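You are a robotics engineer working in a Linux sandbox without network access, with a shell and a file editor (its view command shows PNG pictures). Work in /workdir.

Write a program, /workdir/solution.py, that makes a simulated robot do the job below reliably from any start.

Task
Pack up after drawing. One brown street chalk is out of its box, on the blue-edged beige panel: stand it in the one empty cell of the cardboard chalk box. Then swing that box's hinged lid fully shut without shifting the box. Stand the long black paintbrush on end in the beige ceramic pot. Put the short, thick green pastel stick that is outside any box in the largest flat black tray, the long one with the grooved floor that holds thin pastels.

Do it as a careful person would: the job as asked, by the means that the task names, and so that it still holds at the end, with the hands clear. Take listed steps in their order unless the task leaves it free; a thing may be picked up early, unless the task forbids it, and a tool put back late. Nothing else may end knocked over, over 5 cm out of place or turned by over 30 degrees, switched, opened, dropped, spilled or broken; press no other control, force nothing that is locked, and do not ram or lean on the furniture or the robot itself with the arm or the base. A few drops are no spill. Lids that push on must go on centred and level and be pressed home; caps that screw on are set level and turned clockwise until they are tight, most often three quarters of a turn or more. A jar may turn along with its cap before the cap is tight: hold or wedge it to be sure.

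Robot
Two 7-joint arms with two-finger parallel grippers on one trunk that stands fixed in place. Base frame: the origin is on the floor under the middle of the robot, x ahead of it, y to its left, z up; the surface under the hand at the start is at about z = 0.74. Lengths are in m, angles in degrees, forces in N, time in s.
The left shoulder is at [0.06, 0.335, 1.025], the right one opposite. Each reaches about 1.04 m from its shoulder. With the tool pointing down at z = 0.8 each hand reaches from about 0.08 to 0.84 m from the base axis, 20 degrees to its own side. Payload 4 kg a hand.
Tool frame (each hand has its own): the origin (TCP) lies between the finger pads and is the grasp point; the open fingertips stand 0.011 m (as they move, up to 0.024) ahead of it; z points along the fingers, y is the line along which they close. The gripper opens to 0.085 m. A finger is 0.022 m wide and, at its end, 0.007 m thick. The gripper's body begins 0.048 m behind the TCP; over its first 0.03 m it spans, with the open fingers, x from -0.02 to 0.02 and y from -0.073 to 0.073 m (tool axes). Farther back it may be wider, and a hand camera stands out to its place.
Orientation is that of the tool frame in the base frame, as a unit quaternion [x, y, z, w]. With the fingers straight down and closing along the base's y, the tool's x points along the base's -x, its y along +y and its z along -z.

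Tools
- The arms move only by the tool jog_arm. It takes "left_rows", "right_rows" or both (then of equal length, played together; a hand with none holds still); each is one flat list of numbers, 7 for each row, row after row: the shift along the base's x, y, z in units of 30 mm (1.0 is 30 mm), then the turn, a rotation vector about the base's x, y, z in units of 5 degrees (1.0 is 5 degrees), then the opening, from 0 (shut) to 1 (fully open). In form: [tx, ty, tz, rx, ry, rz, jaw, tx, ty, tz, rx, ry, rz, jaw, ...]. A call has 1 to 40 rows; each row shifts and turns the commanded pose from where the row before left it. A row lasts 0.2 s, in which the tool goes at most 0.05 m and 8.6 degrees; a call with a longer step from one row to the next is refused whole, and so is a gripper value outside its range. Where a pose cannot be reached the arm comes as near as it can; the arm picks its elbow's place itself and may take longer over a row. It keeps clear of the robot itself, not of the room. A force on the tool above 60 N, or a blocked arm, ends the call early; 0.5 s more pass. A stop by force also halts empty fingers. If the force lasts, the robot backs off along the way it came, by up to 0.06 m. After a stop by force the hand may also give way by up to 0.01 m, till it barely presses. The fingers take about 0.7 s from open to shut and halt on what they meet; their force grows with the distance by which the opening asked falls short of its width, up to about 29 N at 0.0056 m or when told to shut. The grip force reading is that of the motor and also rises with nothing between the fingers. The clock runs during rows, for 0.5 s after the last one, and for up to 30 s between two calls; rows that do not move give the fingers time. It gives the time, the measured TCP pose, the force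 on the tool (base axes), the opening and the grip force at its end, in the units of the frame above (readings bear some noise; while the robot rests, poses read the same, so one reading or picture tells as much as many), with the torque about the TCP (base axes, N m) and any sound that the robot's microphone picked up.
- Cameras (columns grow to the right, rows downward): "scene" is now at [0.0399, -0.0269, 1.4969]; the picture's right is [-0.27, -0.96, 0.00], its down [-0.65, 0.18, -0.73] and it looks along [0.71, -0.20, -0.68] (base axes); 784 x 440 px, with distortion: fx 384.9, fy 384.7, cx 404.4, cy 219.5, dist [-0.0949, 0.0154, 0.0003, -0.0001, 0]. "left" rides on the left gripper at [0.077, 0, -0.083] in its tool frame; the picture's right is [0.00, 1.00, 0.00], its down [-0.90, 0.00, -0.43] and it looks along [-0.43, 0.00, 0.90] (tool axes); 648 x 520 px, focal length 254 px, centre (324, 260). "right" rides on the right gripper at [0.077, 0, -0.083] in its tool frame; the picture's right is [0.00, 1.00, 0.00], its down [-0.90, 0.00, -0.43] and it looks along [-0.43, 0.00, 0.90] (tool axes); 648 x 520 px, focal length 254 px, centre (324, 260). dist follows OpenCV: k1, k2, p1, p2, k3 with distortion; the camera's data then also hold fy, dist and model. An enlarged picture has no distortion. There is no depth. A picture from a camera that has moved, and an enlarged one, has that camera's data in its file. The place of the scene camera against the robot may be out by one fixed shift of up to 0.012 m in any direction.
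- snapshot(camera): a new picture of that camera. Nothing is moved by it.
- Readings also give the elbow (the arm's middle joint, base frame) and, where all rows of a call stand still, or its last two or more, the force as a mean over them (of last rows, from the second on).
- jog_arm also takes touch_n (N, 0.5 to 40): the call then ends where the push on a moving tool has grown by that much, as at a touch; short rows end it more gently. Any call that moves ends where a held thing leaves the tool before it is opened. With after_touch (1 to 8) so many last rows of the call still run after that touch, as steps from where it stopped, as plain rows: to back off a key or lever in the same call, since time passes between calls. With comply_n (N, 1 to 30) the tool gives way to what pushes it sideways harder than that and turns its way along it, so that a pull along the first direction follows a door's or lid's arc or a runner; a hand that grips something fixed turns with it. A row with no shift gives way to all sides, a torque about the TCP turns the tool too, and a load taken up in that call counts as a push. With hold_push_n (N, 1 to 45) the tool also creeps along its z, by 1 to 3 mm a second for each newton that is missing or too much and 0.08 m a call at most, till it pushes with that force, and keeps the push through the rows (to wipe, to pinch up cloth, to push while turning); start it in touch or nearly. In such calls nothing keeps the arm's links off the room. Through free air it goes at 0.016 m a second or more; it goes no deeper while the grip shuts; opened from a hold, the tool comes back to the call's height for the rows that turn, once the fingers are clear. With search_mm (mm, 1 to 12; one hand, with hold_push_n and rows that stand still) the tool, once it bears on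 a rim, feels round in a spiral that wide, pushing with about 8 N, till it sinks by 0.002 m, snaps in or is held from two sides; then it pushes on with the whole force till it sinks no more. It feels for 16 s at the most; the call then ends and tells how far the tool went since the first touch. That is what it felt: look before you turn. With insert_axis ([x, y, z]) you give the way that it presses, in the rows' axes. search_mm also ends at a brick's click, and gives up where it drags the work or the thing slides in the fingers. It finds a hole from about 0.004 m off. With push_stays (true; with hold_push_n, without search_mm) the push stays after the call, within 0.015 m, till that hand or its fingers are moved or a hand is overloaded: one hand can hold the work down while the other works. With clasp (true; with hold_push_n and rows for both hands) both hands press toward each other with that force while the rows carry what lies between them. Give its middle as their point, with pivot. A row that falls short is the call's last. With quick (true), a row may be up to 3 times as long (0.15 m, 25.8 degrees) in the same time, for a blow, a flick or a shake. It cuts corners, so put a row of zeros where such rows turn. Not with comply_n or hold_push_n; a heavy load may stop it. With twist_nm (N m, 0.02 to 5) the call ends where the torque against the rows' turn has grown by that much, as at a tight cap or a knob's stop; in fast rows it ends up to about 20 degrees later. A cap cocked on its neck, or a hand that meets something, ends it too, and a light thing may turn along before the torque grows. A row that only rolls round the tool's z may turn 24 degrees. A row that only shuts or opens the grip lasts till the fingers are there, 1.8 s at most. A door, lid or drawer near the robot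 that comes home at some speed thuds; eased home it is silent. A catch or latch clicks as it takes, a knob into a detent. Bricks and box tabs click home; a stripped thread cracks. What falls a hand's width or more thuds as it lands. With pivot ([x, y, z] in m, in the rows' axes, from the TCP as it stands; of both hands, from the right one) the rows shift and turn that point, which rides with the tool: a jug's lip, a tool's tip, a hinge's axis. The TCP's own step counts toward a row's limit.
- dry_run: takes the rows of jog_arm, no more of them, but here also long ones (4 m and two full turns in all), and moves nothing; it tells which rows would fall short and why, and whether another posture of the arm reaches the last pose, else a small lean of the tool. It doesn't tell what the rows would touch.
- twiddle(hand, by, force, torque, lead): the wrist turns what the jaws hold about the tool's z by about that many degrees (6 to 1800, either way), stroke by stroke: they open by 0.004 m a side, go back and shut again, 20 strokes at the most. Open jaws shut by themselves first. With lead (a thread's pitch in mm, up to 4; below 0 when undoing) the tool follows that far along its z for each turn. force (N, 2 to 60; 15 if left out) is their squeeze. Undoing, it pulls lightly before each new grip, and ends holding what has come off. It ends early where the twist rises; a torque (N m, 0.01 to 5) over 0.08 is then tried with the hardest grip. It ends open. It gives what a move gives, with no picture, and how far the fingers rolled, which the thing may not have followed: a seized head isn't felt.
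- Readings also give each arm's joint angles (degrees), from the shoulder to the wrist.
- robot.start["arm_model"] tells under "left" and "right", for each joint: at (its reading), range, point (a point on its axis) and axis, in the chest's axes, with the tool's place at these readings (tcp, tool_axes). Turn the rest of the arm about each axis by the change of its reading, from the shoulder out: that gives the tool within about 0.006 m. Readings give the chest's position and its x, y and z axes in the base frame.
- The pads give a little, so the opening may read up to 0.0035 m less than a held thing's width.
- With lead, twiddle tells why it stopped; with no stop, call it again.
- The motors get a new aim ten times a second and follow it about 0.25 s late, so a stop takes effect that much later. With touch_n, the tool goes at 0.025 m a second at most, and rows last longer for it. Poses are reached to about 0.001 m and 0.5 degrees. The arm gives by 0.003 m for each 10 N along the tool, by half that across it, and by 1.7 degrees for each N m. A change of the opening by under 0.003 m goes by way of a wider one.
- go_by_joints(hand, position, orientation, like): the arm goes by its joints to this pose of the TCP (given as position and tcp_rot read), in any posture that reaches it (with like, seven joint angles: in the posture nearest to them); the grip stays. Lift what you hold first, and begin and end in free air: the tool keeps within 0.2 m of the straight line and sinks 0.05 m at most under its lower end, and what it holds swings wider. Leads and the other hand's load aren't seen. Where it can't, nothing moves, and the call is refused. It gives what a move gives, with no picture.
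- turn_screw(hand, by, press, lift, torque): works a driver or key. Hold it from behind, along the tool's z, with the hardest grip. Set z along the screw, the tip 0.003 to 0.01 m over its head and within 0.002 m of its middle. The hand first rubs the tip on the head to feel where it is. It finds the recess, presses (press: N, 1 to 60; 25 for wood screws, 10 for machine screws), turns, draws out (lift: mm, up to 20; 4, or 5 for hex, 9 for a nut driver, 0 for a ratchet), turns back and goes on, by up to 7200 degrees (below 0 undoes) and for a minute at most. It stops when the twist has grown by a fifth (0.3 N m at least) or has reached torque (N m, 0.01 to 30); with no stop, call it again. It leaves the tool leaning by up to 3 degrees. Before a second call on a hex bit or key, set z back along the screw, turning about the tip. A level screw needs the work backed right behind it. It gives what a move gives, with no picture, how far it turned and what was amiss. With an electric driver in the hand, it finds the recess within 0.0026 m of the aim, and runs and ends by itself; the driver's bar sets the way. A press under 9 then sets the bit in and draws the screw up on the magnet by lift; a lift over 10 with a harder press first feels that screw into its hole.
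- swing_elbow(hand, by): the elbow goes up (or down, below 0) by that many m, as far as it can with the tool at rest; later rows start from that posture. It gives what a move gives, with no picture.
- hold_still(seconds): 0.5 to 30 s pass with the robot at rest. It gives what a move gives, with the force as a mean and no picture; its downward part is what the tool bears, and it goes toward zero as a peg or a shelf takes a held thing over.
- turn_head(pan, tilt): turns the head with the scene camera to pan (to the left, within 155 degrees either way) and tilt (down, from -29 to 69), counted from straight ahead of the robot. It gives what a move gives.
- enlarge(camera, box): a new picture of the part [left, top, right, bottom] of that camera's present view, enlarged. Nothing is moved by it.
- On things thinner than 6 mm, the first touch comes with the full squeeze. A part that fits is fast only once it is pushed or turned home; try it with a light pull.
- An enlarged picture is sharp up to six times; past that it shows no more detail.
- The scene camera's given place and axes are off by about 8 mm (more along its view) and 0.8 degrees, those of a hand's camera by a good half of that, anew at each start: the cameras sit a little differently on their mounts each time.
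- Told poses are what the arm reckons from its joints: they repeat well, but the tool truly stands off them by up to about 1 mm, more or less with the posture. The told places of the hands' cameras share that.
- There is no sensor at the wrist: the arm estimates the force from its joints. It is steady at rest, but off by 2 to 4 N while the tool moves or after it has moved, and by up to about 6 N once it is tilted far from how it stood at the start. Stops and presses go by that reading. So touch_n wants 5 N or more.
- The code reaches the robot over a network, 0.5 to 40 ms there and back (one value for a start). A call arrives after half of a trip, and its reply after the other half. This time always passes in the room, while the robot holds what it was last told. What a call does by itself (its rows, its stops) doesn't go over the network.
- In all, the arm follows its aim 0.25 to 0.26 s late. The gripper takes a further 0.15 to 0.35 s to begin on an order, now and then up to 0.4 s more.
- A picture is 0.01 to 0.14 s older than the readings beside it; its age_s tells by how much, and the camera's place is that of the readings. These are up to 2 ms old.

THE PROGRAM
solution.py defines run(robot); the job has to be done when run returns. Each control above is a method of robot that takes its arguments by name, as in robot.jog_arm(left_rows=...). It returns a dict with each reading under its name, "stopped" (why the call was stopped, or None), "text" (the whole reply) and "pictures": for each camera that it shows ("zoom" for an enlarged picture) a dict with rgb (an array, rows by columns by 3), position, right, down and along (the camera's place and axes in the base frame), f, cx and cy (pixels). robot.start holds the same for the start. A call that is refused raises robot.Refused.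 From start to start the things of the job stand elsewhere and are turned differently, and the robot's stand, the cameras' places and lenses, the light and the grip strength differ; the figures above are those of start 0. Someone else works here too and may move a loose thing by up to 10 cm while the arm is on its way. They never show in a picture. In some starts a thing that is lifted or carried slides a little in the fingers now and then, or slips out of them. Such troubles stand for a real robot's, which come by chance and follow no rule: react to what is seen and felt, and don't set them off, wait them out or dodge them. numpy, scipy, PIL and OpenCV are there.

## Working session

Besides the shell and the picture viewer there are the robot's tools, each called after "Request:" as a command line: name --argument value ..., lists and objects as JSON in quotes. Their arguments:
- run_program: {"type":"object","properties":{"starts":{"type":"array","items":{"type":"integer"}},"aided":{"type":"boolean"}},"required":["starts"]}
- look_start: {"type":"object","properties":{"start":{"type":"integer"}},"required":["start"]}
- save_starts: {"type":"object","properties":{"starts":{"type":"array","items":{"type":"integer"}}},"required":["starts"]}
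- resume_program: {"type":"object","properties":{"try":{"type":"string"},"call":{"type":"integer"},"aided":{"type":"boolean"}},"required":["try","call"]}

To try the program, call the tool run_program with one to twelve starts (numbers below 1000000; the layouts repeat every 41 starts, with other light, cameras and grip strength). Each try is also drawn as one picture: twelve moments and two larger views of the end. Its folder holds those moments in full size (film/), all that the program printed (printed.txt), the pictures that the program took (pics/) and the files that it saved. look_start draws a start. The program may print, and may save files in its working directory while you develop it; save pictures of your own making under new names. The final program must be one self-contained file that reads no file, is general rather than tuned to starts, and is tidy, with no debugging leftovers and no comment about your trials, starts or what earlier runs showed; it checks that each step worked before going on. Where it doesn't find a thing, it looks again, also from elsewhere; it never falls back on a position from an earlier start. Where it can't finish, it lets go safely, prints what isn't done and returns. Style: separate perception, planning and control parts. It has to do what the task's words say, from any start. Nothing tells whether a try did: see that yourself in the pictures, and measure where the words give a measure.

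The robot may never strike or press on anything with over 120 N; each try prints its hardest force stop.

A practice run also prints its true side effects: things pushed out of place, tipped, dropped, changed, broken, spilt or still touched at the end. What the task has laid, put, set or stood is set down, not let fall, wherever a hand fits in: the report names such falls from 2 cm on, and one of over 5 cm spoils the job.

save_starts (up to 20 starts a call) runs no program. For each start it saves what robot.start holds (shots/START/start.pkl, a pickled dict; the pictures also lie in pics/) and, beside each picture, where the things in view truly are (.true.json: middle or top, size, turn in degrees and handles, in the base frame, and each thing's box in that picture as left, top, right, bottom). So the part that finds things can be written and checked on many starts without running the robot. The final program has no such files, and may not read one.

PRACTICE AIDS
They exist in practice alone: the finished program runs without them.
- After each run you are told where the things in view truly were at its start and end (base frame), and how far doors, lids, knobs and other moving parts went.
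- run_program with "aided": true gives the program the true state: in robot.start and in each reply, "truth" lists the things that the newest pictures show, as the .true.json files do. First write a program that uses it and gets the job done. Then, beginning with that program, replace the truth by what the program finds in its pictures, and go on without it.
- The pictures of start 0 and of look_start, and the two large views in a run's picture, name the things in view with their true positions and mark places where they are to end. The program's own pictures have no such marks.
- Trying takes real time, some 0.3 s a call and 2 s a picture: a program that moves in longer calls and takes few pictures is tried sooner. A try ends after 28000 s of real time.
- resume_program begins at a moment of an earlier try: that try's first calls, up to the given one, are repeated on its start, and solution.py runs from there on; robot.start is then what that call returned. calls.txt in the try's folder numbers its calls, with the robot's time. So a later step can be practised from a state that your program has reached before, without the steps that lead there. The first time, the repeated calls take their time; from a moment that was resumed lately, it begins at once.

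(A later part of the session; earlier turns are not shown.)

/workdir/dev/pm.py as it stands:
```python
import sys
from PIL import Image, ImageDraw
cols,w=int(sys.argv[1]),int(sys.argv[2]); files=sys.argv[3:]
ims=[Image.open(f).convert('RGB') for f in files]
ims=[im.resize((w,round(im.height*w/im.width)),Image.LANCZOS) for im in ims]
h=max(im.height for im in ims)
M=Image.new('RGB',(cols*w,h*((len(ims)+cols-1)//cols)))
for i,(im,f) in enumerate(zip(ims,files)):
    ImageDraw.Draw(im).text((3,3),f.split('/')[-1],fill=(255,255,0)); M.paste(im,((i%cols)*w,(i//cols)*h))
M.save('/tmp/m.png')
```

Request:
run_program --starts '[410,411,412,413,414,415,416,417,418,419,420,421]'

```text
start 410: the program ran to its end; ended at 467 s after 214 calls; force stops 0; side effects: none; picture: runs/059_start410/film.png
truly, at the start (base frame, m): street chalk middle [0.969, 0.212, 0.761], turned -135.0 degrees; empty cell of the chalk box top [0.641, 0.178, 0.743], turned -135.0 degrees; chalk box lid middle [0.7, 0.078, 0.875], turned to 101.0 degrees (shut 0.0, open 112.0); bristle brush middle [0.677, -0.121, 0.746], turned -127.0 degrees; pencil pot middle [0.945, -0.206, 0.788], turned 56.0 degrees; soft half stick middle [0.479, -0.095, 0.747], turned -171.0 degrees; slotted pastel tray top [0.938, -0.541, 0.752], turned -135.0 degrees; electric pencil sharpener middle [0.601, -0.297, 0.801], turned -135.0 degrees; shavings tray middle [0.592, -0.288, 0.765], turned -135.0 degrees; street chalk middle [0.579, 0.116, 0.778], turned -149.0 degrees; street chalk middle [0.6, 0.137, 0.778], turned -149.0 degrees; street chalk middle [0.621, 0.157, 0.778], turned -149.0 degrees; street chalk middle [0.599, 0.096, 0.778], turned -149.0 degrees; street chalk middle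 [0.62, 0.117, 0.778], turned -149.0 degrees; street chalk middle [0.641, 0.137, 0.778], turned -149.0 degrees; street chalk middle [0.619, 0.076, 0.778], turned -149.0 degrees
truly, at the end (base frame, m): street chalk middle [0.641, 0.178, 0.778], turned -85.0 degrees; chalk box lid middle [0.649, 0.129, 0.816], turned to -0.0 degrees (shut 0.0, open 112.0); bristle brush middle [0.973, -0.201, 0.854], turned 7.0 degrees; pencil pot middle [0.945, -0.206, 0.788], turned 56.0 degrees; soft half stick middle [0.82, -0.427, 0.759], turned -180.0 degrees; slotted pastel tray top [0.938, -0.541, 0.752], turned -135.0 degrees
truly, parts that move: chalk box lid turns from 0 (shut) to 112 (open) degrees: 101 at the start, -0 to 101.1 on the way, -0 at the end; fixative spray trigger turns from 0 (shut) to 20 (open) degrees: -0 at the start, -0 to -0 on the way, -0 at the end
stand the brush in the pot: the brush is no longer where it was seen

start 411: the program ran to its end; ended at 345 s after 168 calls; force stops 0; side effects: none; picture: runs/059_start411/film.png
truly, at the start (base frame, m): street chalk middle [0.969, 0.212, 0.761], turned -135.0 degrees; empty cell of the chalk box top [0.641, 0.178, 0.743], turned -135.0 degrees; chalk box lid middle [0.7, 0.078, 0.875], turned to 101.0 degrees (shut 0.0, open 112.0); bristle brush middle [0.679, -0.099, 0.746], turned -132.0 degrees; pencil pot middle [0.986, -0.129, 0.788], turned -78.0 degrees; soft half stick middle [0.559, 0.181, 0.747], turned 80.0 degrees; slotted pastel tray top [0.938, -0.541, 0.752], turned -135.0 degrees; street chalk middle [0.6, 0.137, 0.778], turned -149.0 degrees; street chalk middle [0.621, 0.157, 0.778], turned -149.0 degrees; street chalk middle [0.579,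 0.116, 0.778], turned -149.0 degrees; street chalk middle [0.662, 0.199, 0.778], turned -149.0 degrees; street chalk middle [0.62, 0.117, 0.778], turned -149.0 degrees; street chalk middle [0.599, 0.096, 0.778], turned -149.0 degrees; street chalk middle [0.641, 0.137, 0.778], turned -149.0 degrees; street chalk middle [0.661, 0.158, 0.778], turned -149.0 degrees; street chalk middle [0.682, 0.179, 0.778], turned -149.0 degrees
truly, at the end (base frame, m): street chalk middle [0.642, 0.178, 0.778], turned -80.0 degrees; chalk box lid middle [0.649, 0.129, 0.816], turned to -0.0 degrees (shut 0.0, open 112.0); bristle brush middle [1.013, -0.121, 0.854], turned 15.0 degrees; pencil pot middle [0.986, -0.129, 0.788], turned -78.0 degrees; soft half stick middle [0.822, -0.427, 0.759], turned 75.0 degrees; slotted pastel tray top [0.938, -0.541, 0.752], turned -135.0 degrees
truly, parts that move: chalk box lid turns from 0 (shut) to 112 (open) degrees: 101 at the start, -0 to 101 on the way, -0 at the end; fixative spray trigger turns from 0 (shut) to 20 (open) degrees: -0 at the start, -0 to -0 on the way, -0 at the end

start 412: the program ran to its end; ended at 365 s after 181 calls; force stops 0; side effects: none; picture: runs/059_start412/film.png
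truly, at the start (base frame, m): street chalk middle [0.969, 0.212, 0.761], turned -135.0 degrees; empty cell of the chalk box top [0.641, 0.178, 0.743], turned -135.0 degrees; chalk box lid middle [0.7, 0.078, 0.875], turned to 101.0 degrees (shut 0.0, open 112.0); bristle brush middle [0.718, -0.09, 0.746], turned -133.0 degrees; pencil pot middle [0.966, -0.211, 0.788], turned 9.0 degrees; soft half stick middle [0.482, -0.132, 0.747], turned -78.0 degrees; slotted pastel tray top [0.938, -0.541, 0.752], turned -135.0 degrees; electric pencil sharpener middle [0.601, -0.297, 0.801], turned -135.0 degrees; shavings tray middle [0.592, -0.288, 0.765], turned -135.0 degrees; street chalk middle [0.579, 0.116, 0.778], turned -149.0 degrees
truly, at the end (base frame, m): street chalk middle [0.641, 0.179, 0.778], turned -89.0 degrees; chalk box lid middle [0.649, 0.129, 0.816], turned to -0.0 degrees (shut 0.0, open 112.0); bristle brush middle [0.995, -0.208, 0.854], turned 2.0 degrees; pencil pot middle [0.966, -0.211, 0.788], turned 9.0 degrees; soft half stick middle [0.822, -0.428, 0.759], turned -150.0 degrees; slotted pastel tray top [0.938, -0.541, 0.752], turned -136.0 degrees
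truly, parts that move: chalk box lid turns from 0 (shut) to 112 (open) degrees: 101 at the start, -0 to 101.1 on the way, -0 at the end; fixative spray trigger turns from 0 (shut) to 20 (open) degrees: -0 at the start, -0 to -0 on the way, -0 at the end

start 413: the program ran to its end; ended at 462 s after 230 calls; force stops 0; side effects: none; picture: runs/059_start413/film.png
truly, at the start (base frame, m): street chalk middle [1.004, 0.177, 0.761], turned -135.0 degrees; empty cell of the chalk box top [0.677, 0.143, 0.743], turned -135.0 degrees; chalk box lid middle [0.735, 0.043, 0.875], turned to 101.0 degrees (shut 0.0, open 112.0); bristle brush middle [0.714, -0.134, 0.746], turned -132.0 degrees; pencil pot middle [0.974, -0.132, 0.788], turned -135.0 degrees; soft half stick middle [0.499, -0.122, 0.747], turned 136.0 degrees; electric pencil sharpener middle [0.636, -0.332, 0.801], turned -135.0 degrees
truly, at the end (base frame, m): street chalk middle [0.677, 0.143, 0.778], turned -84.0 degrees; empty cell of the chalk box top [0.677, 0.143, 0.743], turned -135.0 degrees; chalk box lid middle [0.684, 0.094, 0.816], turned to -0.0 degrees (shut 0.0, open 112.0); bristle brush middle [1.003, -0.127, 0.854], turned 35.0 degrees; pencil pot middle [0.974, -0.132, 0.788], turned -135.0 degrees; soft half stick middle [0.857, -0.462, 0.759], turned 0.0 degrees; slotted pastel tray top [0.974, -0.576, 0.752], turned -135.0 degrees
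truly, parts that move: chalk box lid turns from 0 (shut) to 112 (open) degrees: 101 at the start, -0 to 101 on the way, -0 at the end; fixative spray trigger turns from 0 (shut) to 20 (open) degrees: -0 at the start, -0 to -0 on the way, -0 at the end
stand the brush in the pot: the brush is no longer where it was seen

start 414: the program ran to its end; ended at 335 s after 165 calls; force stops 0; side effects: none; picture: runs/059_start414/film.png
truly, at the start (base frame, m): street chalk middle [0.969, 0.212, 0.761], turned -135.0 degrees; empty cell of the chalk box top [0.641, 0.178, 0.743], turned -135.0 degrees; chalk box lid middle [0.7, 0.078, 0.875], turned to 101.0 degrees (shut 0.0, open 112.0); bristle brush middle [0.518, -0.082, 0.746], turned 44.0 degrees; pencil pot middle [0.916, -0.235, 0.788], turned 133.0 degrees; soft half stick middle [0.505, 0.024, 0.747], turned -168.0 degrees; electric pencil sharpener middle [0.601, -0.297, 0.801], turned -135.0 degrees; shavings tray middle [0.592, -0.288, 0.765], turned -135.0 degrees; soft half stick middle [0.686, -0.233, 0.747], turned -135.0 degrees
truly, at the end (base frame, m): street chalk middle [0.641, 0.178, 0.778], turned -92.0 degrees; chalk box lid middle [0.649, 0.129, 0.816], turned to -0.0 degrees (shut 0.0, open 112.0); bristle brush middle [0.945, -0.231, 0.854], turned 0.0 degrees; pencil pot middle [0.916, -0.235, 0.788], turned 133.0 degrees; soft half stick middle [0.823, -0.429, 0.759], turned -165.0 degrees; slotted pastel tray top [0.938, -0.541, 0.752], turned -135.0 degrees
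truly, parts that move: chalk box lid turns from 0 (shut) to 112 (open) degrees: 101 at the start, -0 to 101.1 on the way, -0 at the end; fixative spray trigger turns from 0 (shut) to 20 (open) degrees: -0 at the start, -0 to -0 on the way, -0 at the end

start 415: the program ran to its end; ended at 344 s after 165 calls; force stops 0; side effects: none; picture: runs/059_start415/film.png
truly, at the start (base frame, m): street chalk middle [0.969, 0.212, 0.761], turned -135.0 degrees; empty cell of the chalk box top [0.641, 0.178, 0.743], turned -135.0 degrees; chalk box lid middle [0.7, 0.078, 0.875], turned to 101.0 degrees (shut 0.0, open 112.0); bristle brush middle [0.679, -0.099, 0.746], turned -132.0 degrees; pencil pot middle [1.012, -0.259, 0.788], turned 170.0 degrees; soft half stick middle [0.552, -0.018, 0.747], turned -102.0 degrees; slotted pastel tray top [0.938, -0.541, 0.752], turned -135.0 degrees; electric pencil sharpener middle [0.601, -0.297, 0.801], turned -135.0 degrees; shavings tray middle [0.592, -0.288, 0.765], turned -135.0 degrees; soft half stick middle [0.686, -0.233, 0.747], turned -135.0 degrees; street chalk middle [0.579, 0.116, 0.778], turned -149.0 degrees; sanding paddle middle [0.659, -0.037, 0.743], turned -132.0 degrees; street chalk middle [0.599, 0.096, 0.778], turned -149.0 degrees; street chalk middle [0.6, 0.137, 0.778], turned -149.0 degrees
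truly, at the end (base frame, m): street chalk middle [0.64, 0.178, 0.778], turned -99.0 degrees; chalk box lid middle [0.649, 0.129, 0.816], turned to -0.0 degrees (shut 0.0, open 112.0); bristle brush middle [1.04, -0.258, 0.854], turned 3.0 degrees; pencil pot middle [1.012, -0.259, 0.788], turned 170.0 degrees; soft half stick middle [0.824, -0.43, 0.759], turned -134.0 degrees; slotted pastel tray top [0.938, -0.541, 0.752], turned -135.0 degrees
truly, parts that move: chalk box lid turns from 0 (shut) to 112 (open) degrees: 101 at the start, -0 to 101.1 on the way, -0 at the end; fixative spray trigger turns from 0 (shut) to 20 (open) degrees: -0 at the start, -0 to -0 on the way, -0 at the end

start 416: the program ran to its end; ended at 341 s after 164 calls; force stops 0; side effects: none; picture: runs/059_start416/film.png
truly, at the start (base frame, m): street chalk middle [0.969, 0.212, 0.761], turned -135.0 degrees; empty cell of the chalk box top [0.641, 0.178, 0.743], turned -135.0 degrees; chalk box lid middle [0.7, 0.078, 0.875], turned to 101.0 degrees (shut 0.0, open 112.0); bristle brush middle [0.679, -0.099, 0.746], turned -132.0 degrees; pencil pot middle [1.009, -0.241, 0.788], turned 158.0 degrees; soft half stick middle [0.549, -0.146, 0.747], turned -150.0 degrees; street chalk middle [0.579, 0.116, 0.778], turned -149.0 degrees; street chalk middle [0.6, 0.136, 0.778], turned -149.0 degrees; street chalk middle [0.599, 0.096, 0.778], turned -149.0 degrees; street chalk middle [0.621, 0.157, 0.778], turned -149.0 degrees; street chalk middle [0.62, 0.116, 0.778], turned -149.0 degrees; street chalk middle [0.619, 0.076, 0.778], turned -149.0 degrees; street chalk middle [0.641, 0.137, 0.778], turned -149.0 degrees; street chalk middle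 [0.64, 0.097, 0.779], turned -149.0 degrees; street chalk middle [0.639, 0.056, 0.778], turned -149.0 degrees; street chalk middle [0.66, 0.117, 0.778], turned -149.0 degrees
truly, at the end (base frame, m): street chalk middle [0.641, 0.178, 0.778], turned -71.0 degrees; chalk box lid middle [0.649, 0.129, 0.816], turned to -0.0 degrees (shut 0.0, open 112.0); bristle brush middle [1.039, -0.239, 0.853], turned 1.0 degrees; pencil pot middle [1.009, -0.241, 0.788], turned 158.0 degrees; soft half stick middle [0.823, -0.428, 0.759], turned -134.0 degrees; slotted pastel tray top [0.938, -0.541, 0.752], turned -135.0 degrees
truly, parts that move: chalk box lid turns from 0 (shut) to 112 (open) degrees: 101 at the start, -0 to 101 on the way, -0 at the end; fixative spray trigger turns from 0 (shut) to 20 (open) degrees: -0 at the start, -0 to -0 on the way, -0 at the end

start 417: the program ran to its end; ended at 350 s after 160 calls; force stops 0; side effects: none; picture: runs/059_start417/film.png
truly, at the start (base frame, m): street chalk middle [0.969, 0.212, 0.761], turned -135.0 degrees; empty cell of the chalk box top [0.641, 0.178, 0.743], turned -135.0 degrees; chalk box lid middle [0.7, 0.078, 0.875], turned to 101.0 degrees (shut 0.0, open 112.0); bristle brush middle [0.679, -0.099, 0.746], turned -132.0 degrees; pencil pot middle [0.984, -0.246, 0.788], turned 40.0 degrees; soft half stick middle [0.56, -0.192, 0.747], turned -67.0 degrees; slotted pastel tray top [0.938, -0.541, 0.752], turned -135.0 degrees; street chalk middle [0.579, 0.116, 0.778], turned -149.0 degrees; street chalk middle [0.6, 0.137, 0.778], turned -149.0 degrees; street chalk middle [0.599, 0.096, 0.778], turned -149.0 degrees; street chalk middle [0.621, 0.157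, 0.778], turned -149.0 degrees; street chalk middle [0.62, 0.117, 0.778], turned -149.0 degrees; street chalk middle [0.619, 0.076, 0.778], turned -149.0 degrees; street chalk middle [0.641, 0.137, 0.778], turned -149.0 degrees; street chalk middle [0.64, 0.097, 0.779], turned -149.0 degrees; street chalk middle [0.639, 0.056, 0.778], turned -149.0 degrees
truly, at the end (base frame, m): street chalk middle [0.64, 0.178, 0.778], turned -83.0 degrees; chalk box lid middle [0.649, 0.129, 0.816], turned to -0.0 degrees (shut 0.0, open 112.0); bristle brush middle [1.012, -0.244, 0.854], turned 4.0 degrees; pencil pot middle [0.984, -0.246, 0.788], turned 40.0 degrees; soft half stick middle [0.825, -0.427, 0.759], turned -15.0 degrees; slotted pastel tray top [0.938, -0.541, 0.752], turned -135.0 degrees
truly, parts that move: chalk box lid turns from 0 (shut) to 112 (open) degrees: 101 at the start, -0 to 101.1 on the way, -0 at the end; fixative spray trigger turns from 0 (shut) to 20 (open) degrees: -0 at the start, -0 to -0 on the way, -0 at the end

start 418: the program ran to its end; ended at 488 s after 235 calls; force stops 0; side effects: ochre half stick was pushed out of place; picture: runs/059_start418/film.png
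truly, at the start (base frame, m): street chalk middle [0.969, 0.212, 0.761], turned -135.0 degrees; empty cell of the chalk box top [0.641, 0.178, 0.743], turned -135.0 degrees; chalk box lid middle [0.7, 0.078, 0.875], turned to 101.0 degrees (shut 0.0, open 112.0); bristle brush middle [0.679, -0.099, 0.746], turned -132.0 degrees; pencil pot middle [0.96, -0.222, 0.788], turned 17.0 degrees; soft half stick middle [0.532, 0.026, 0.747], turned -136.0 degrees; slotted pastel tray top [0.938, -0.541, 0.752], turned -135.0 degrees; street chalk middle [0.579, 0.116, 0.778], turned -149.0 degrees; street chalk middle [0.6, 0.137, 0.778], turned -149.0 degrees; street chalk middle [0.599, 0.096, 0.778], turned -149.0 degrees; street chalk middle [0.621, 0.157, 0.778], turned -149.0 degrees; street chalk middle [0.62, 0.117, 0.778], turned -149.0 degrees; street chalk middle [0.619, 0.076, 0.778], turned -149.0 degrees; street chalk middle [0.641, 0.137, 0.778], turned -149.0 degrees; street chalk middle [0.64, 0.097, 0.779], turned -149.0 degrees; street chalk middle [0.661, 0.158, 0.778], turned -149.0 degrees
truly, at the end (base frame, m): street chalk middle [0.642, 0.179, 0.778], turned -84.0 degrees; chalk box lid middle [0.649, 0.129, 0.816], turned to -0.0 degrees (shut 0.0, open 112.0); bristle brush middle [0.989, -0.221, 0.839], turned 0.0 degrees; pencil pot middle [0.96, -0.222, 0.788], turned 17.0 degrees; soft half stick middle [0.821, -0.43, 0.759], turned -149.0 degrees; slotted pastel tray top [0.938, -0.541, 0.752], turned -135.0 degrees
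truly, parts that move: chalk box lid turns from 0 (shut) to 112 (open) degrees: 101 at the start, -0 to 101 on the way, -0 at the end; fixative spray trigger turns from 0 (shut) to 20 (open) degrees: -0 at the start, -0 to -0 on the way, -0 at the end
stand the brush in the pot: the brush is no longer where it was seen

start 419: the program ran to its end; ended at 372 s after 182 calls; force stops 0; side effects: none; picture: runs/059_start419/film.png
truly, at the start (base frame, m): street chalk middle [0.969, 0.212, 0.761], turned -135.0 degrees; empty cell of the chalk box top [0.641, 0.178, 0.743], turned -135.0 degrees; chalk box lid middle [0.7, 0.078, 0.875], turned to 101.0 degrees (shut 0.0, open 112.0); bristle brush middle [0.679, -0.099, 0.746], turned -132.0 degrees; pencil pot middle [0.955, -0.288, 0.788], turned -174.0 degrees; soft half stick middle [0.552, 0.036, 0.747], turned 156.0 degrees; slotted pastel tray top [0.938, -0.541, 0.752], turned -135.0 degrees; electric pencil sharpener middle [0.601, -0.297, 0.801], turned -135.0 degrees; shavings tray middle [0.592, -0.288, 0.765], turned -135.0 degrees
truly, at the end (base frame, m): street chalk middle [0.64, 0.178, 0.778], turned -74.0 degrees; chalk box lid middle [0.649, 0.129, 0.816], turned to -0.0 degrees (shut 0.0, open 112.0); bristle brush middle [0.984, -0.286, 0.853], turned 1.0 degrees; pencil pot middle [0.955, -0.288, 0.788], turned -174.0 degrees; soft half stick middle [0.821, -0.43, 0.759], turned 104.0 degrees; slotted pastel tray top [0.938, -0.541, 0.752], turned -135.0 degrees
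truly, parts that move: chalk box lid turns from 0 (shut) to 112 (open) degrees: 101 at the start, -0 to 101 on the way, -0 at the end; fixative spray trigger turns from 0 (shut) to 20 (open) degrees: -0 at the start, -0 to -0 on the way, -0 at the end
stand the brush in the pot: the brush is no longer where it was seen

start 420: the program ran to its end; ended at 340 s after 169 calls; force stops 0; side effects: none; picture: runs/059_start420/film.png
truly, at the start (base frame, m): street chalk middle [0.969, 0.212, 0.761], turned -135.0 degrees; empty cell of the chalk box top [0.641, 0.178, 0.743], turned -135.0 degrees; chalk box lid middle [0.7, 0.078, 0.875], turned to 101.0 degrees (shut 0.0, open 112.0); bristle brush middle [0.679, -0.099, 0.746], turned -132.0 degrees; pencil pot middle [0.979, -0.137, 0.788], turned -174.0 degrees; soft half stick middle [0.52, -0.073, 0.747], turned -129.0 degrees; slotted pastel tray top [0.938, -0.541, 0.752], turned -135.0 degrees; electric pencil sharpener middle [0.601, -0.297, 0.801], turned -135.0 degrees; street chalk middle [0.579, 0.116, 0.778], turned -149.0 degrees; shavings tray middle [0.592, -0.288, 0.765], turned -135.0 degrees; street chalk middle [0.6, 0.137, 0.778], turned -149.0 degrees; street chalk middle [0.621, 0.157, 0.778], turned -149.0 degrees; street chalk middle [0.599, 0.096, 0.778], turned -149.0 degrees; street chalk middle [0.62, 0.117, 0.778], turned -149.0 degrees; street chalk middle [0.641, 0.137, 0.778], turned -149.0 degrees
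truly, at the end (base frame, m): street chalk middle [0.641, 0.179, 0.778], turned -71.0 degrees; chalk box lid middle [0.649, 0.129, 0.816], turned to -0.0 degrees (shut 0.0, open 112.0); bristle brush middle [1.007, -0.131, 0.854], turned 10.0 degrees; pencil pot middle [0.979, -0.137, 0.788], turned -174.0 degrees; soft half stick middle [0.824, -0.428, 0.759], turned -150.0 degrees; slotted pastel tray top [0.938, -0.541, 0.752], turned -135.0 degrees
truly, parts that move: chalk box lid turns from 0 (shut) to 112 (open) degrees: 101 at the start, -0 to 101 on the way, -0 at the end; fixative spray trigger turns from 0 (shut) to 20 (open) degrees: -0 at the start, -0 to -0 on the way, -0 at the end

start 421: the program ran to its end; ended at 332 s after 164 calls; force stops 0; side effects: none; picture: runs/059_start421/film.png
truly, at the start (base frame, m): street chalk middle [0.969, 0.212, 0.761], turned -135.0 degrees; empty cell of the chalk box top [0.641, 0.178, 0.743], turned -135.0 degrees; chalk box lid middle [0.7, 0.078, 0.875], turned to 101.0 degrees (shut 0.0, open 112.0); bristle brush middle [0.532, -0.072, 0.746], turned 133.0 degrees; pencil pot middle [0.958, -0.289, 0.788], turned 5.0 degrees; soft half stick middle [0.52, 0.045, 0.747], turned 142.0 degrees; slotted pastel tray top [0.938, -0.541, 0.752], turned -135.0 degrees; street chalk middle [0.579, 0.116, 0.778], turned -149.0 degrees; electric pencil sharpener middle [0.601, -0.297, 0.801], turned -135.0 degrees; street chalk middle [0.6, 0.137, 0.778], turned -149.0 degrees; street chalk middle [0.599, 0.096, 0.778], turned -149.0 degrees; street chalk middle [0.621, 0.157, 0.778], turned -149.0 degrees; street chalk middle [0.62, 0.117, 0.778], turned -149.0 degrees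; street chalk middle [0.619, 0.076, 0.778], turned -149.0 degrees; street chalk middle [0.641, 0.137, 0.778], turned -149.0 degrees; street chalk middle [0.64, 0.097, 0.779], turned -149.0 degrees
truly, at the end (base frame, m): street chalk middle [0.641, 0.179, 0.778], turned -81.0 degrees; chalk box lid middle [0.649, 0.129, 0.816], turned to -0.0 degrees (shut 0.0, open 112.0); bristle brush middle [0.987, -0.287, 0.853], turned 6.0 degrees; pencil pot middle [0.958, -0.289, 0.788], turned 5.0 degrees; soft half stick middle [0.82, -0.428, 0.759], turned 105.0 degrees; slotted pastel tray top [0.938, -0.541, 0.752], turned -135.0 degrees
truly, parts that move: chalk box lid turns from 0 (shut) to 112 (open) degrees: 101 at the start, -0 to 101.1 on the way, -0 at the end; fixative spray trigger turns from 0 (shut) to 20 (open) degrees: -0 at the start, -0 to -0 on the way, -0 at the end
```

View /workdir/runs/059_start418/film.png

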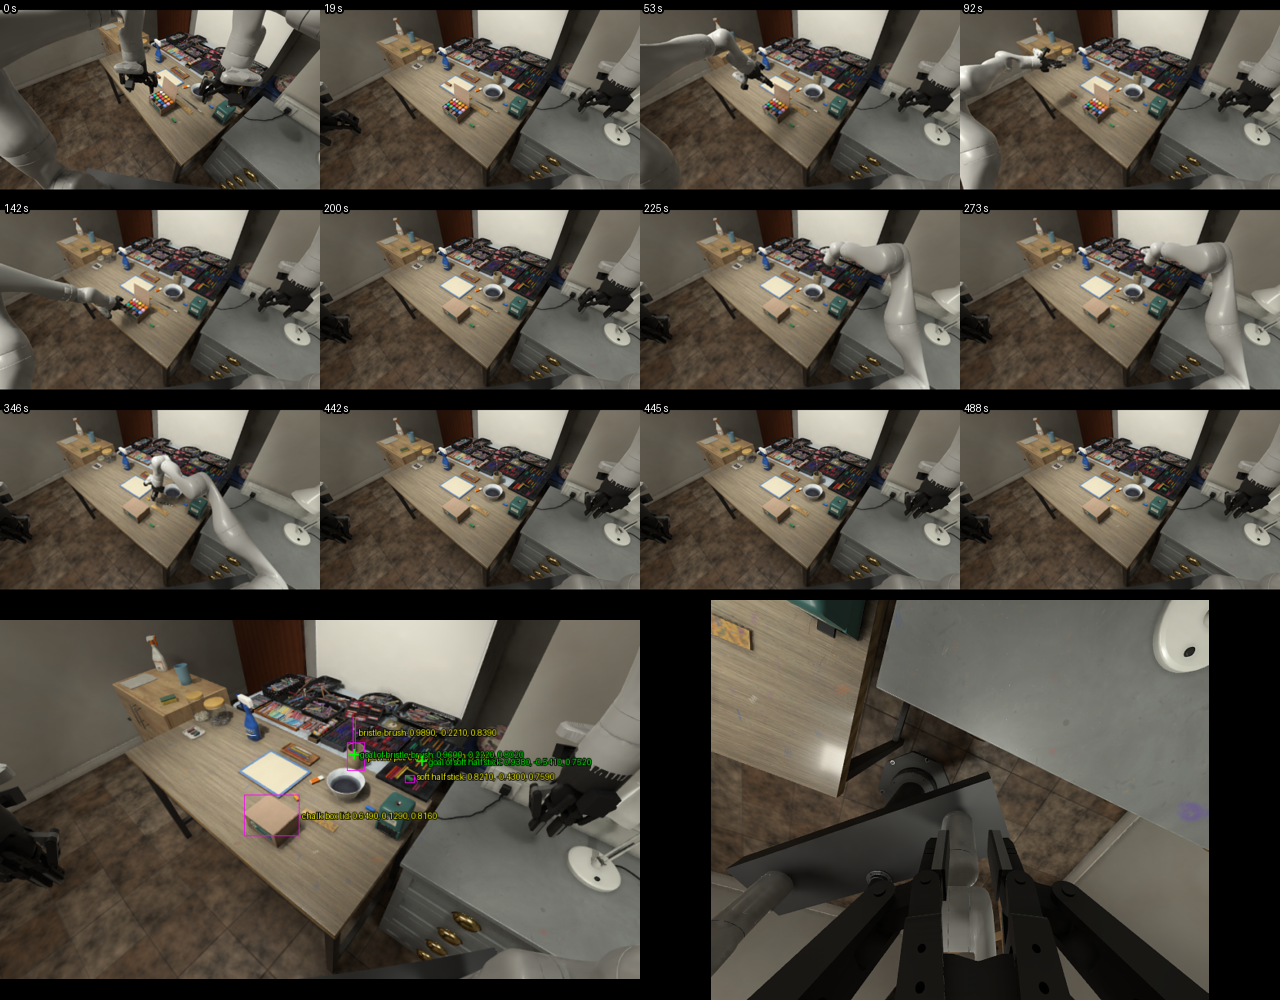

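```bash
cd /workdir/runs/059_start418; ls pics | grep png | tr '\n' ' '; sed -n '95,200p' calls.txt | awk '{printf "%s:%s:%s ",$1,$2,$4}'
```

```text
000_left.png 000_right.png 000_scene.png 006_scene.png 007_scene.png 008_scene.png 009_zoom.png 010_scene.png 011_zoom.png 016_left.png 023_zoom.png 024_zoom.png 031_left.png 035_left.png 038_left.png 050_left.png 058_left.png 061_left.png 065_left.png 071_zoom.png 072_zoom.png 075_zoom.png 076_zoom.png 097_scene.png 098_zoom.png 111_scene.png 112_zoom.png 113_scene.png 114_zoom.png 115_scene.png 116_zoom.png 121_right.png 127_zoom.png 128_zoom.png 135_right.png 138_right.png 142_scene.png 143_zoom.png 144_scene.png 145_zoom.png 146_scene.png 147_zoom.png 148_zoom.png 154_zoom.png 155_zoom.png 168_scene.png 169_scene.png 170_zoom.png 171_zoom.png 176_right.png 183_right.png 188_right.png 192_right.png 195_right.png 205_right.png 212_right.png 215_right.png 218_right.png 225_zoom.png 226_zoom.png 229_zoom.png 230_zoom.png 239_scene.png 240_zoom.png 241_scene.png 242_zoom.png 243_scene.png 244_zoom.png 245_zoom.png 246_zoom.png 247_zoom.png 248_zoom.png 253_right.png 256_right.png 259_right.png 270_scene.png 271_zoom.png 95:211.2:go_by_joints 96:213.1:jog_arm 97:214.1:hold_still 98:214.2:snapshot 99:219.5:jog_arm 100:222.4:go_by_joints 101:224.5:jog_arm 102:225.5:hold_still 103:225.5:enlarge 104:225.7:enlarge 105:228.0:jog_arm 106:230.1:jog_arm 107:237.3:go_by_joints 108:239.1:jog_arm 109:240.1:hold_still 110:240.1:snapshot 111:242.4:jog_arm 112:243.4:hold_still 113:243.4:snapshot 114:249.6:jog_arm 115:257.0:go_by_joints 116:257.0:snapshot 117:258.0:enlarge 118:258.1:snapshot 119:258.4:enlarge 120:258.6:snapshot 121:262.8:enlarge 122:264.1:enlarge 123:268.2:jog_arm 124:271.6:go_by_joints 125:272.7:jog_arm 126:273.7:hold_still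 127:273.8:enlarge 128:273.9:enlarge 129:278.8:jog_arm 130:281.1:jog_arm 131:285.4:go_by_joints 132:287.7:jog_arm 133:291.6:jog_arm 134:295.2:jog_arm 135:296.6:jog_arm 136:298.5:jog_arm 137:300.7:jog_arm 138:306.1:go_by_joints 139:306.1:snapshot 140:307.0:snapshot 141:310.7:enlarge 142:311.8:enlarge 143:316.4:jog_arm 144:319.8:go_by_joints 145:321.7:jog_arm 146:322.7:hold_still 147:322.7:snapshot 148:327.2:jog_arm 149:329.1:jog_arm 150:330.9:go_by_joints 151:332.8:jog_arm 152:333.8:hold_still 153:333.8:snapshot 154:339.4:jog_arm 155:340.5:go_by_joints 156:342.3:jog_arm 157:343.3:hold_still 158:343.3:snapshot 159:345.8:jog_arm 160:346.8:hold_still 161:346.8:snapshot 162:354.7:jog_arm 163:355.7:hold_still 164:355.7:snapshot 165:358.6:jog_arm 166:360.0:jog_arm 167:364.0:jog_arm 168:365.6:jog_arm 169:367.9:jog_arm 170:369.6:jog_arm 171:370.9:jog_arm 172:371.9:hold_still 173:372.0:snapshot 174:377.5:jog_arm 175:379.4:jog_arm 176:389.9:go_by_joints 177:391.9:jog_arm 178:392.9:hold_still 179:392.9:snapshot 180:395.2:jog_arm 181:396.2:hold_still 182:396.2:snapshot 183:399.4:jog_arm 184:400.4:hold_still 185:400.4:snapshot 186:403.3:jog_arm 187:404.4:jog_arm 188:413.1:jog_arm 189:416.9:jog_arm 190:417.9:hold_still 191:417.9:enlarge 192:418.1:enlarge 193:419.0:jog_arm 194:420.0:hold_still 195:420.0:enlarge 196:420.3:enlarge 197:421.2:jog_arm 198:425.9:jog_arm 199:429.0:jog_arm 200:430.7:jog_arm 
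```

```bash
cd /workdir/runs/059_start418/pics; python3 /workdir/dev/pm.py 3 430 138_right.png 147_zoom.png 170_zoom.png 176_right.png 183_right.png 188_right.png 192_right.png 195_right.png 205_right.png
```

```text
(no output)
```

View /tmp/m.png

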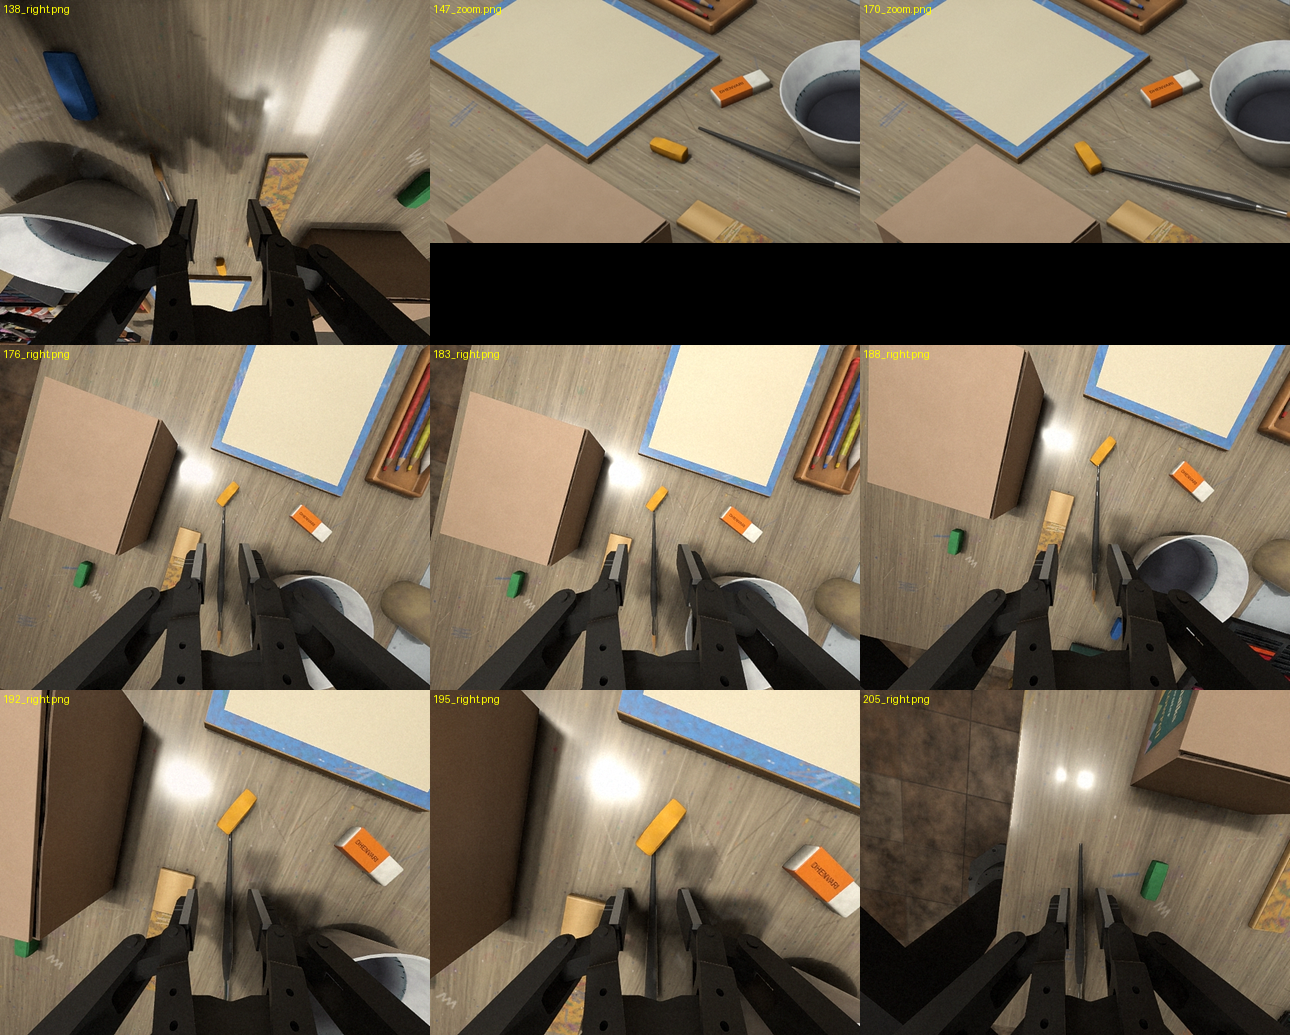

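```bash
cd /workdir/dev; python3 build.py spy.py res_brush.py; cat src/24_desk.py; cat src/45_eyes.py
```

```text
# ======================================================================================
# Perception: the desk and what stands on it
# ======================================================================================

DESK_GRID = Grid.over(*WORK_AREA, 0.002)


def largest_blob(mask):
    labels, _ = ndimage.label(mask)
    return labels == 1 + np.bincount(labels.ravel(), minlength=2)[1:].argmax()


def convex_cover(mask):
    cover = np.zeros(mask.shape, np.uint8)
    if mask.any():
        cv2.fillConvexPoly(cover, cv2.convexHull(cv2.findNonZero(mask.astype(np.uint8))), 1)
    return cover > 0


def room_in(mask, grid):
    """How far each cell of a mask is from the nearest cell outside it."""
    return ndimage.distance_transform_edt(np.pad(mask, 1))[1:-1, 1:-1] * grid.cell


def share_around(mask, grid, reach):
    return cv2.GaussianBlur(mask.astype(np.float32), (0, 0), reach / grid.cell)


def bare_desk(view):
    """The cells of the desk grid where the wood is seen, or only a stain on it."""
    wood = cv2.medianBlur(view.painted(DESK_GRID, DESK_Z, desk_wood).astype(np.uint8), 5) > 0
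    labels, _ = ndimage.label(~wood)
    stain = np.bincount(labels.ravel())[labels] * DESK_GRID.cell ** 2 < 0.015 ** 2
    return (wood | stain) & convex_cover(largest_blob(wood))


def open_ground(view):
    """The cells of the desk grid round which most of what is seen is the bare desk or the panel."""
    plain = view.painted(DESK_GRID, DESK_Z, plain_ground) & convex_cover(bare_desk(view))
    return share_around(plain, DESK_GRID, 0.02) > 0.4


def floor_under(view, point):
    """The desk's height if there is wood round the point, else the panel's."""
    return DESK_Z if view.painted(Grid.around(point, 0.045, 0.002), DESK_Z, desk_wood).mean() > 0.4 else PANEL_Z


def beside_box(view, box, grid, z):
    """The cells of the grid that the box and its lid don't hide."""
    if box is None:
        return np.ones(grid.shape, bool)
    corners = box.corners(0.004)
    lid = box.lid_point(np.array([-0.52, 0.52]) * BOX_WIDTH, LID_LENGTH, box.lid_angle)
    outline = view.project(np.vstack([corners, corners - UP * (BOX_RIM_Z - DESK_Z), lid]))
    free = np.ones(view.rgb.shape[:2], np.uint8)
    cv2.fillConvexPoly(free, cv2.convexHull(np.rint(np.clip(outline, -3000, 3000)).astype(np.int32)), 0)
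    return view.sample(grid.points(z), free) > 0


def find_pot(view, grid):
    """The middle of the pot's rim: two rings, one in the other, round a beige inside. None if it isn't seen."""
    colours = view.flat(grid, POT_RIM_Z)
    field = edge_field(colours)
    disc = grid.disc(POT_BORE - 0.004).astype(np.float32)
    beige = cv2.filter2D(pot_beige(*view.tones(colours)).astype(np.float32), -1, disc / disc.sum())
    rings = (ring_response(field, POT_RADIUS / grid.cell) + ring_response(field, POT_BORE / grid.cell)) / 2
    return best_place(rings * np.minimum(2 * beige, 1), grid, POT_RIM_Z, 0.48)


def best_place(score, grid, z, least):
    return next((grid.point(column, row, z) for row, column in peaks(score, grid, grid.cell, least)), None)


def black_in_pot(view, pot):
    """The share of the pot's mouth that something black covers."""
    grid = Grid.around(pot, POT_BORE, 0.0005)
    mouth = np.linalg.norm(grid.points(pot[2]) - pot, axis=-1) < POT_BORE - 0.005
    return float(cv2.medianBlur(view.painted(grid, POT_RIM_Z, brush_black).astype(np.uint8), 5)[mouth].mean())


def find_bowl(view):
    """The middle of the water bowl's rim, or None."""
    rings = ring_response(edge_field(view.flat(DESK_GRID, BOWL_RIM_Z)), BOWL_RADIUS / DESK_GRID.cell)
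    return best_place(rings, DESK_GRID, BOWL_RIM_Z, 0.58)


def find_sharpener(view):
    """The middle of the sharpener, or None. Where its outlines at its foot and at its top overlap, there it stands."""
    outlines = (view.painted(DESK_GRID, z, sharpener_teal) for z in (DESK_Z + 0.01, SHARPENER_TOP_Z - 0.007))
    masks = [cv2.morphologyEx(mask.astype(np.uint8), cv2.MORPH_OPEN, DESK_GRID.disc(0.002)) for mask in outlines]
    footprint = np.logical_and(*(convex_cover(largest_blob(mask)) for mask in masks))
    if footprint.sum() * DESK_GRID.cell ** 2 < 0.025 ** 2:
        return None
    return DESK_GRID.points(SHARPENER_TOP_Z)[footprint].mean(0)


def tray_candidates(view):
    """Places that are mostly black with some vivid colour among it, the likeliest first."""
    black, coloured = (share_around(view.painted(DESK_GRID, TRAY_FLOOR_Z, paint), DESK_GRID, 0.035)
                       for paint in (tray_black, vivid))
    return [DESK_GRID.point(column, row, TRAY_FLOOR_Z)
            for row, column in peaks(black * np.minimum(coloured / 0.05, 1), DESK_GRID, 0.15, 0.45)]


@dataclass
class TraySpot:
    """An empty part of the tray's grooved floor."""
    middle: np.ndarray
    room: float
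    groove_heading: float


def find_tray_spot(view, near):
    """The roomiest place near a point where a black floor shows close parallel grooves with nothing in them."""
    grid = Grid.around(near, 0.14, 0.001)
    light, red, blue = view.tones(view.flat(grid, TRAY_FLOOR_Z))
    black = cv2.medianBlur(tray_black(light, red, blue).astype(np.uint8), 5) > 0
    fine = cv2.GaussianBlur(light, (0, 0), 0.0007 / grid.cell) - cv2.GaussianBlur(light, (0, 0), 0.003 / grid.cell)
    field = (np.gradient(fine, axis=1) + 1j * np.gradient(fine, axis=0)) ** 2
    field *= black / (abs(field) + 1e-4)
    grain = np.angle(field.sum())
    parallel = share_around(np.real(field * np.exp(-1j * grain)), grid, 0.004)
    room = room_in(black & (parallel > 0.5), grid)
    row, column = np.unravel_index(share_around(room, grid, 0.005).argmax(), grid.shape)
    return TraySpot(grid.point(column, row, TRAY_FLOOR_Z), room[row, column], np.degrees(grain) / 2 + 90)



# ======================================================================================
# Looking: which pictures to take, and what to read from them
# ======================================================================================

def seek_box(camera):
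    """The open box anywhere in a camera's view, or None."""
    rough = find_open_box(camera.whole(), DESK_GRID)
    fit = rough and measure_box(camera.close_up(rough.corners(0.03)), rough, [1e-4] * 3 + [0.3] * 3)
    return fit and fit[1]


def seek_pot(camera):
    """The middle of the pot's rim anywhere in a camera's view, or None."""
    rough = find_pot(camera.whole(), DESK_GRID)
    return None if rough is None else pot_near(camera, rough)


def pot_near(camera, guess):
    return find_pot(camera.close_up_around(guess, 0.14), Grid.around(guess, 0.16, 0.001))


def seek_rod(camera, kind, box):
    """A rod of this kind that lies in the open anywhere in a camera's view, or None."""
    view = camera.whole()
    allowed = open_ground(view) & beside_box(view, box, DESK_GRID, DESK_Z + kind.radius)
    for guess in lying_candidates(view, kind, DESK_GRID, DESK_Z, allowed):
        floor = floor_under(view, guess.centre) if kind is CHALK else DESK_Z
        close = camera.close_up_around(guess.centre, kind.length / 2 + 0.04)
        rod = measure_lying(close, kind, kind.lying(guess.centre, heading_of(guess.axis), floor))
        if rod:
            return rod
    return None


def rod_near(view, kind, guess, box):
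    """The rod where it was last seen or as far from there as it may have been moved, or None."""
    rod = measure_lying(view, kind, guess)
    if rod is None:
        grid = Grid.around(guess.centre, kind.length / 2 + 0.14, 0.002)
        others = lying_candidates(view, kind, grid, guess.foot_z, beside_box(view, box, grid, guess.centre[2]))
        rod = next(filter(None, (measure_lying(view, kind, other) for other in others)), None)
    if kind is BRUSH:
        return rod or (guess if brush_end_shows(view, guess) else None)
    if rod and kind is CHALK:
        rod = measure_chalk(view, rod) or rod
    return rod and rod.towards(guess.axis)


def seek_tray_spot(camera, shoulders):
    """The roomiest empty part of the grooved tray that is in reach, or None."""
    def distance(point):
        return min(np.linalg.norm((point - shoulder)[:2]) for shoulder in shoulders)

    def spot_near(point):
        return find_tray_spot(camera.close_up_around(point, 0.14), point)

    spots = [spot_near(point) for point in tray_candidates(camera.whole()) if distance(point) < 0.95]
    spots = [spot for spot in spots if distance(spot.middle) < 0.9 and spot.room > 0.015]
    best = spots and spot_near(max(spots, key=lambda spot: spot.room).middle)
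    return best if best and best.room > 0.02 else None


class Eyes:
    """The three cameras, and the looks that keep them in agreement with each other and with the hands."""

    def __init__(self, rig, scene):
        self.rig, self.scene = rig, scene
        self.head = Camera(rig, "scene")
        self.hands = {arm: Camera(rig, arm.side, arm) for arm in rig.arms}

    def face_desk(self):
        way = DESK_GRID.points(DESK_Z).mean((0, 1)) - self.head.told.camera.p
        self.rig.command("turn_head", pan=float(heading_of(way)), tilt=float(angle_between(way, way * [1, 1, 0])))
        self.head.desk = desk_colour(self.head.whole(), DESK_GRID.points(DESK_Z)[::5, ::5].reshape(-1, 3))

    def survey(self):
        """Notes the bare parts of the desk and the tall things on it."""
        view = self.head.whole()
        self.scene.clutter = ~bare_desk(view)
        places = {"pot": find_pot(view, DESK_GRID), "bowl": find_bowl(view), "sharpener": find_sharpener(view)}
        for name, place in places.items():
            if place is not None:
                setattr(self.scene, name, place)

    def calibrate(self, arm):
        """Learns a hand camera's true place from the open fingertips over the bare desk; tells whether it could."""
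        camera = self.hands[arm]
        view = camera.whole()
        fitted, share = fit_camera_to_fingers(view, arm.pose)
        if share > 0.7:
            points = DESK_GRID.points(DESK_Z)[~self.scene.clutter][::7]
            camera.adopt(fitted.camera)
            camera.desk = desk_colour(fitted, points[np.linalg.norm((points - arm.pose.p)[:, :2], axis=1) < 0.25])
        return share > 0.7

    def box_from_both(self, arm, points, blockers):
        """Measures the box from a hand and makes the head agree with that. Gives both views and the box."""
        fit = measure_box(self.hands[arm].close_up(points), self.scene.box, [0.001] * 3 + [0.3] * 3, blockers)
        if fit is None:
            raise Failed(f"the {arm.side} hand's camera doesn't show the open box")
        near, box = fit
        fit = measure_box(self.head.close_up(points), box, SCENE_CAMERA_SPREAD, blockers)
        if fit is None:
            raise Failed("the head's camera doesn't show the open box")
        far = replace(fit[0], camera=box.pose @ fit[1].pose.inverse() @ fit[0].camera)
        self.head.adopt(far.camera)
        return near, far, box

    def inspect_box(self, arm):
        """Measures the box and finds its empty cell."""
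        near, far, box = self.box_from_both(arm, self.scene.box.corners(0.025), finger_blockers(arm.pose, arm.width))
        empty = empty_cells([near, far], box)
        if len(empty) != 1:
            raise Failed(f"the box shows {len(empty)} empty cells")
        self.scene.box = replace(box, empty_cell=empty[0])

    def chalk_at_box(self, arm, held):
        """Measures the box and, against it, the chalk in the hand. Gives the chalk in the tool's frame."""
        chalk = held.carried(arm.pose)
        points = np.vstack([self.scene.box.corners(0.008), chalk.surface()])
        near, far, self.scene.box = self.box_from_both(arm, points, [chalk, *finger_blockers(arm.pose, arm.width)])
        chalk, share = fit_chalk([near, far], chalk, [0.005] * 3 + [6] * 3, (0.008, 0.005, 0.003, 0.002, 0.0012, 0.001))
        if share < 0.45:
            raise Failed("the chalk isn't seen clearly in the hand")
        return chalk.carried(arm.pose.inverse())

    def box_from_head(self):
        box = self.scene.box
        lid = box.lid_point(np.array([-0.6, 0.6]) * BOX_WIDTH, LID_LENGTH + 0.01, box.lid_angle)
        return self.head.close_up(np.vstack([box.corners(0.02), lid]))

    def box_is_full(self):
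        """Also notes how far the lid stands open."""
        fit = self.scene.box and measure_box(self.box_from_head(), self.scene.box, [1e-4] * 3 + [0.01] * 3)
        if fit is None:
            return False
        view, box = fit
        self.scene.box = replace(box, lid_angle=measure_lid(view, box, np.arange(80.0, 120.0))[0])
        return not empty_cells([view], box)

    def lid_is_shut(self):
        view, box = self.box_from_head(), self.scene.box
        angle, clarity = measure_lid(view, box, np.arange(0.0, 30.0))
        shut = angle < 3 and clarity > 0.3 and len(empty_cells([view], box)) > len(Box.cells()) - 3
        if shut:
            self.scene.box = replace(box, lid_angle=0.0)
        return shut

    def measure_pot(self, arm):
        """Measures the pot from a hand and makes the head agree with that."""
        pot = pot_near(self.hands[arm], self.scene.pot)
        if pot is None:
            raise Failed(f"the {arm.side} hand's camera doesn't show the pot")
        self.scene.pot, from_head = pot, pot_near(self.head, pot)
        if from_head is not None:
            self.head.adopt(self.head.corrected(self.head.told).camera.moved(pot - from_head))

    def brush_at_pot(self, load):
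        """Measures the brush in the hand and the pot under it; tells whether both are seen."""
        foot = load.arm.pose.apply(load.held.at(BRUSH_FOOT))
        held = measure_held_brush(self.hands[load.arm].close_up_around(foot, 0.07), load.arm.pose, load.held)
        pot = pot_near(self.head, self.scene.pot)
        if held is None or pot is None:
            return False
        load.held, self.scene.pot = held, pot
        return True

    def brush_is_in_pot(self):
        if self.scene.pot is None:
            return False
        view = self.head.close_up_around(self.scene.pot, 0.08)
        pot = find_pot(view, Grid.around(self.scene.pot, 0.06, 0.001))
        return black_in_pot(view, self.scene.pot if pot is None else pot) > 0.03

    def stick_is_in_tray(self):
        spot = self.scene.tray_spot
        if spot is None:
            return False
        view, grid = self.head.close_up_around(spot.middle, 0.1), Grid.around(spot.middle, 0.08, 0.001)
        return any(measure_lying(view, STICK, guess) for guess in lying_candidates(view, STICK, grid, TRAY_FLOOR_Z))
```

Request:
resume_program --try "059_start418" --call 115 --aided true

```text
start 418: the program ran to its end; ended at 431 s after 85 calls; force stops 0; side effects: ochre half stick was pushed out of place; picture: runs/060_start418/film.png
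truly, at the start (base frame, m): street chalk middle [0.969, 0.212, 0.761], turned -135.0 degrees; empty cell of the chalk box top [0.641, 0.178, 0.743], turned -135.0 degrees; chalk box lid middle [0.7, 0.078, 0.875], turned to 101.0 degrees (shut 0.0, open 112.0); bristle brush middle [0.679, -0.099, 0.746], turned -132.0 degrees; pencil pot middle [0.96, -0.222, 0.788], turned 17.0 degrees; soft half stick middle [0.532, 0.026, 0.747], turned -136.0 degrees; slotted pastel tray top [0.938, -0.541, 0.752], turned -135.0 degrees; street chalk middle [0.579, 0.116, 0.778], turned -149.0 degrees; street chalk middle [0.6, 0.137, 0.778], turned -149.0 degrees; street chalk middle [0.599, 0.096, 0.778], turned -149.0 degrees; street chalk middle [0.621, 0.157, 0.778], turned -149.0 degrees; street chalk middle [0.62, 0.117, 0.778], turned -149.0 degrees; street chalk middle [0.619, 0.076, 0.778], turned -149.0 degrees; street chalk middle [0.641, 0.137, 0.778], turned -149.0 degrees; street chalk middle [0.64, 0.097, 0.779], turned -149.0 degrees; street chalk middle [0.661, 0.158, 0.778], turned -149.0 degrees
truly, at the end (base frame, m): chalk box lid middle [0.649, 0.129, 0.816], turned to -0.0 degrees (shut 0.0, open 112.0); bristle brush middle [0.991, -0.218, 0.852], turned 10.0 degrees; pencil pot middle [0.96, -0.222, 0.788], turned 17.0 degrees; soft half stick middle [0.532, 0.026, 0.747], turned -136.0 degrees; slotted pastel tray top [0.938, -0.541, 0.752], turned -135.0 degrees
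truly, parts that move: chalk box lid turns from 0 (shut) to 112 (open) degrees: 101 at the start, -0 to 101 on the way, -0 at the end; fixative spray trigger turns from 0 (shut) to 20 (open) degrees: -0 at the start, -0 to -0 on the way, -0 at the end
robot time 430.2 calls 81 pictures 28
```

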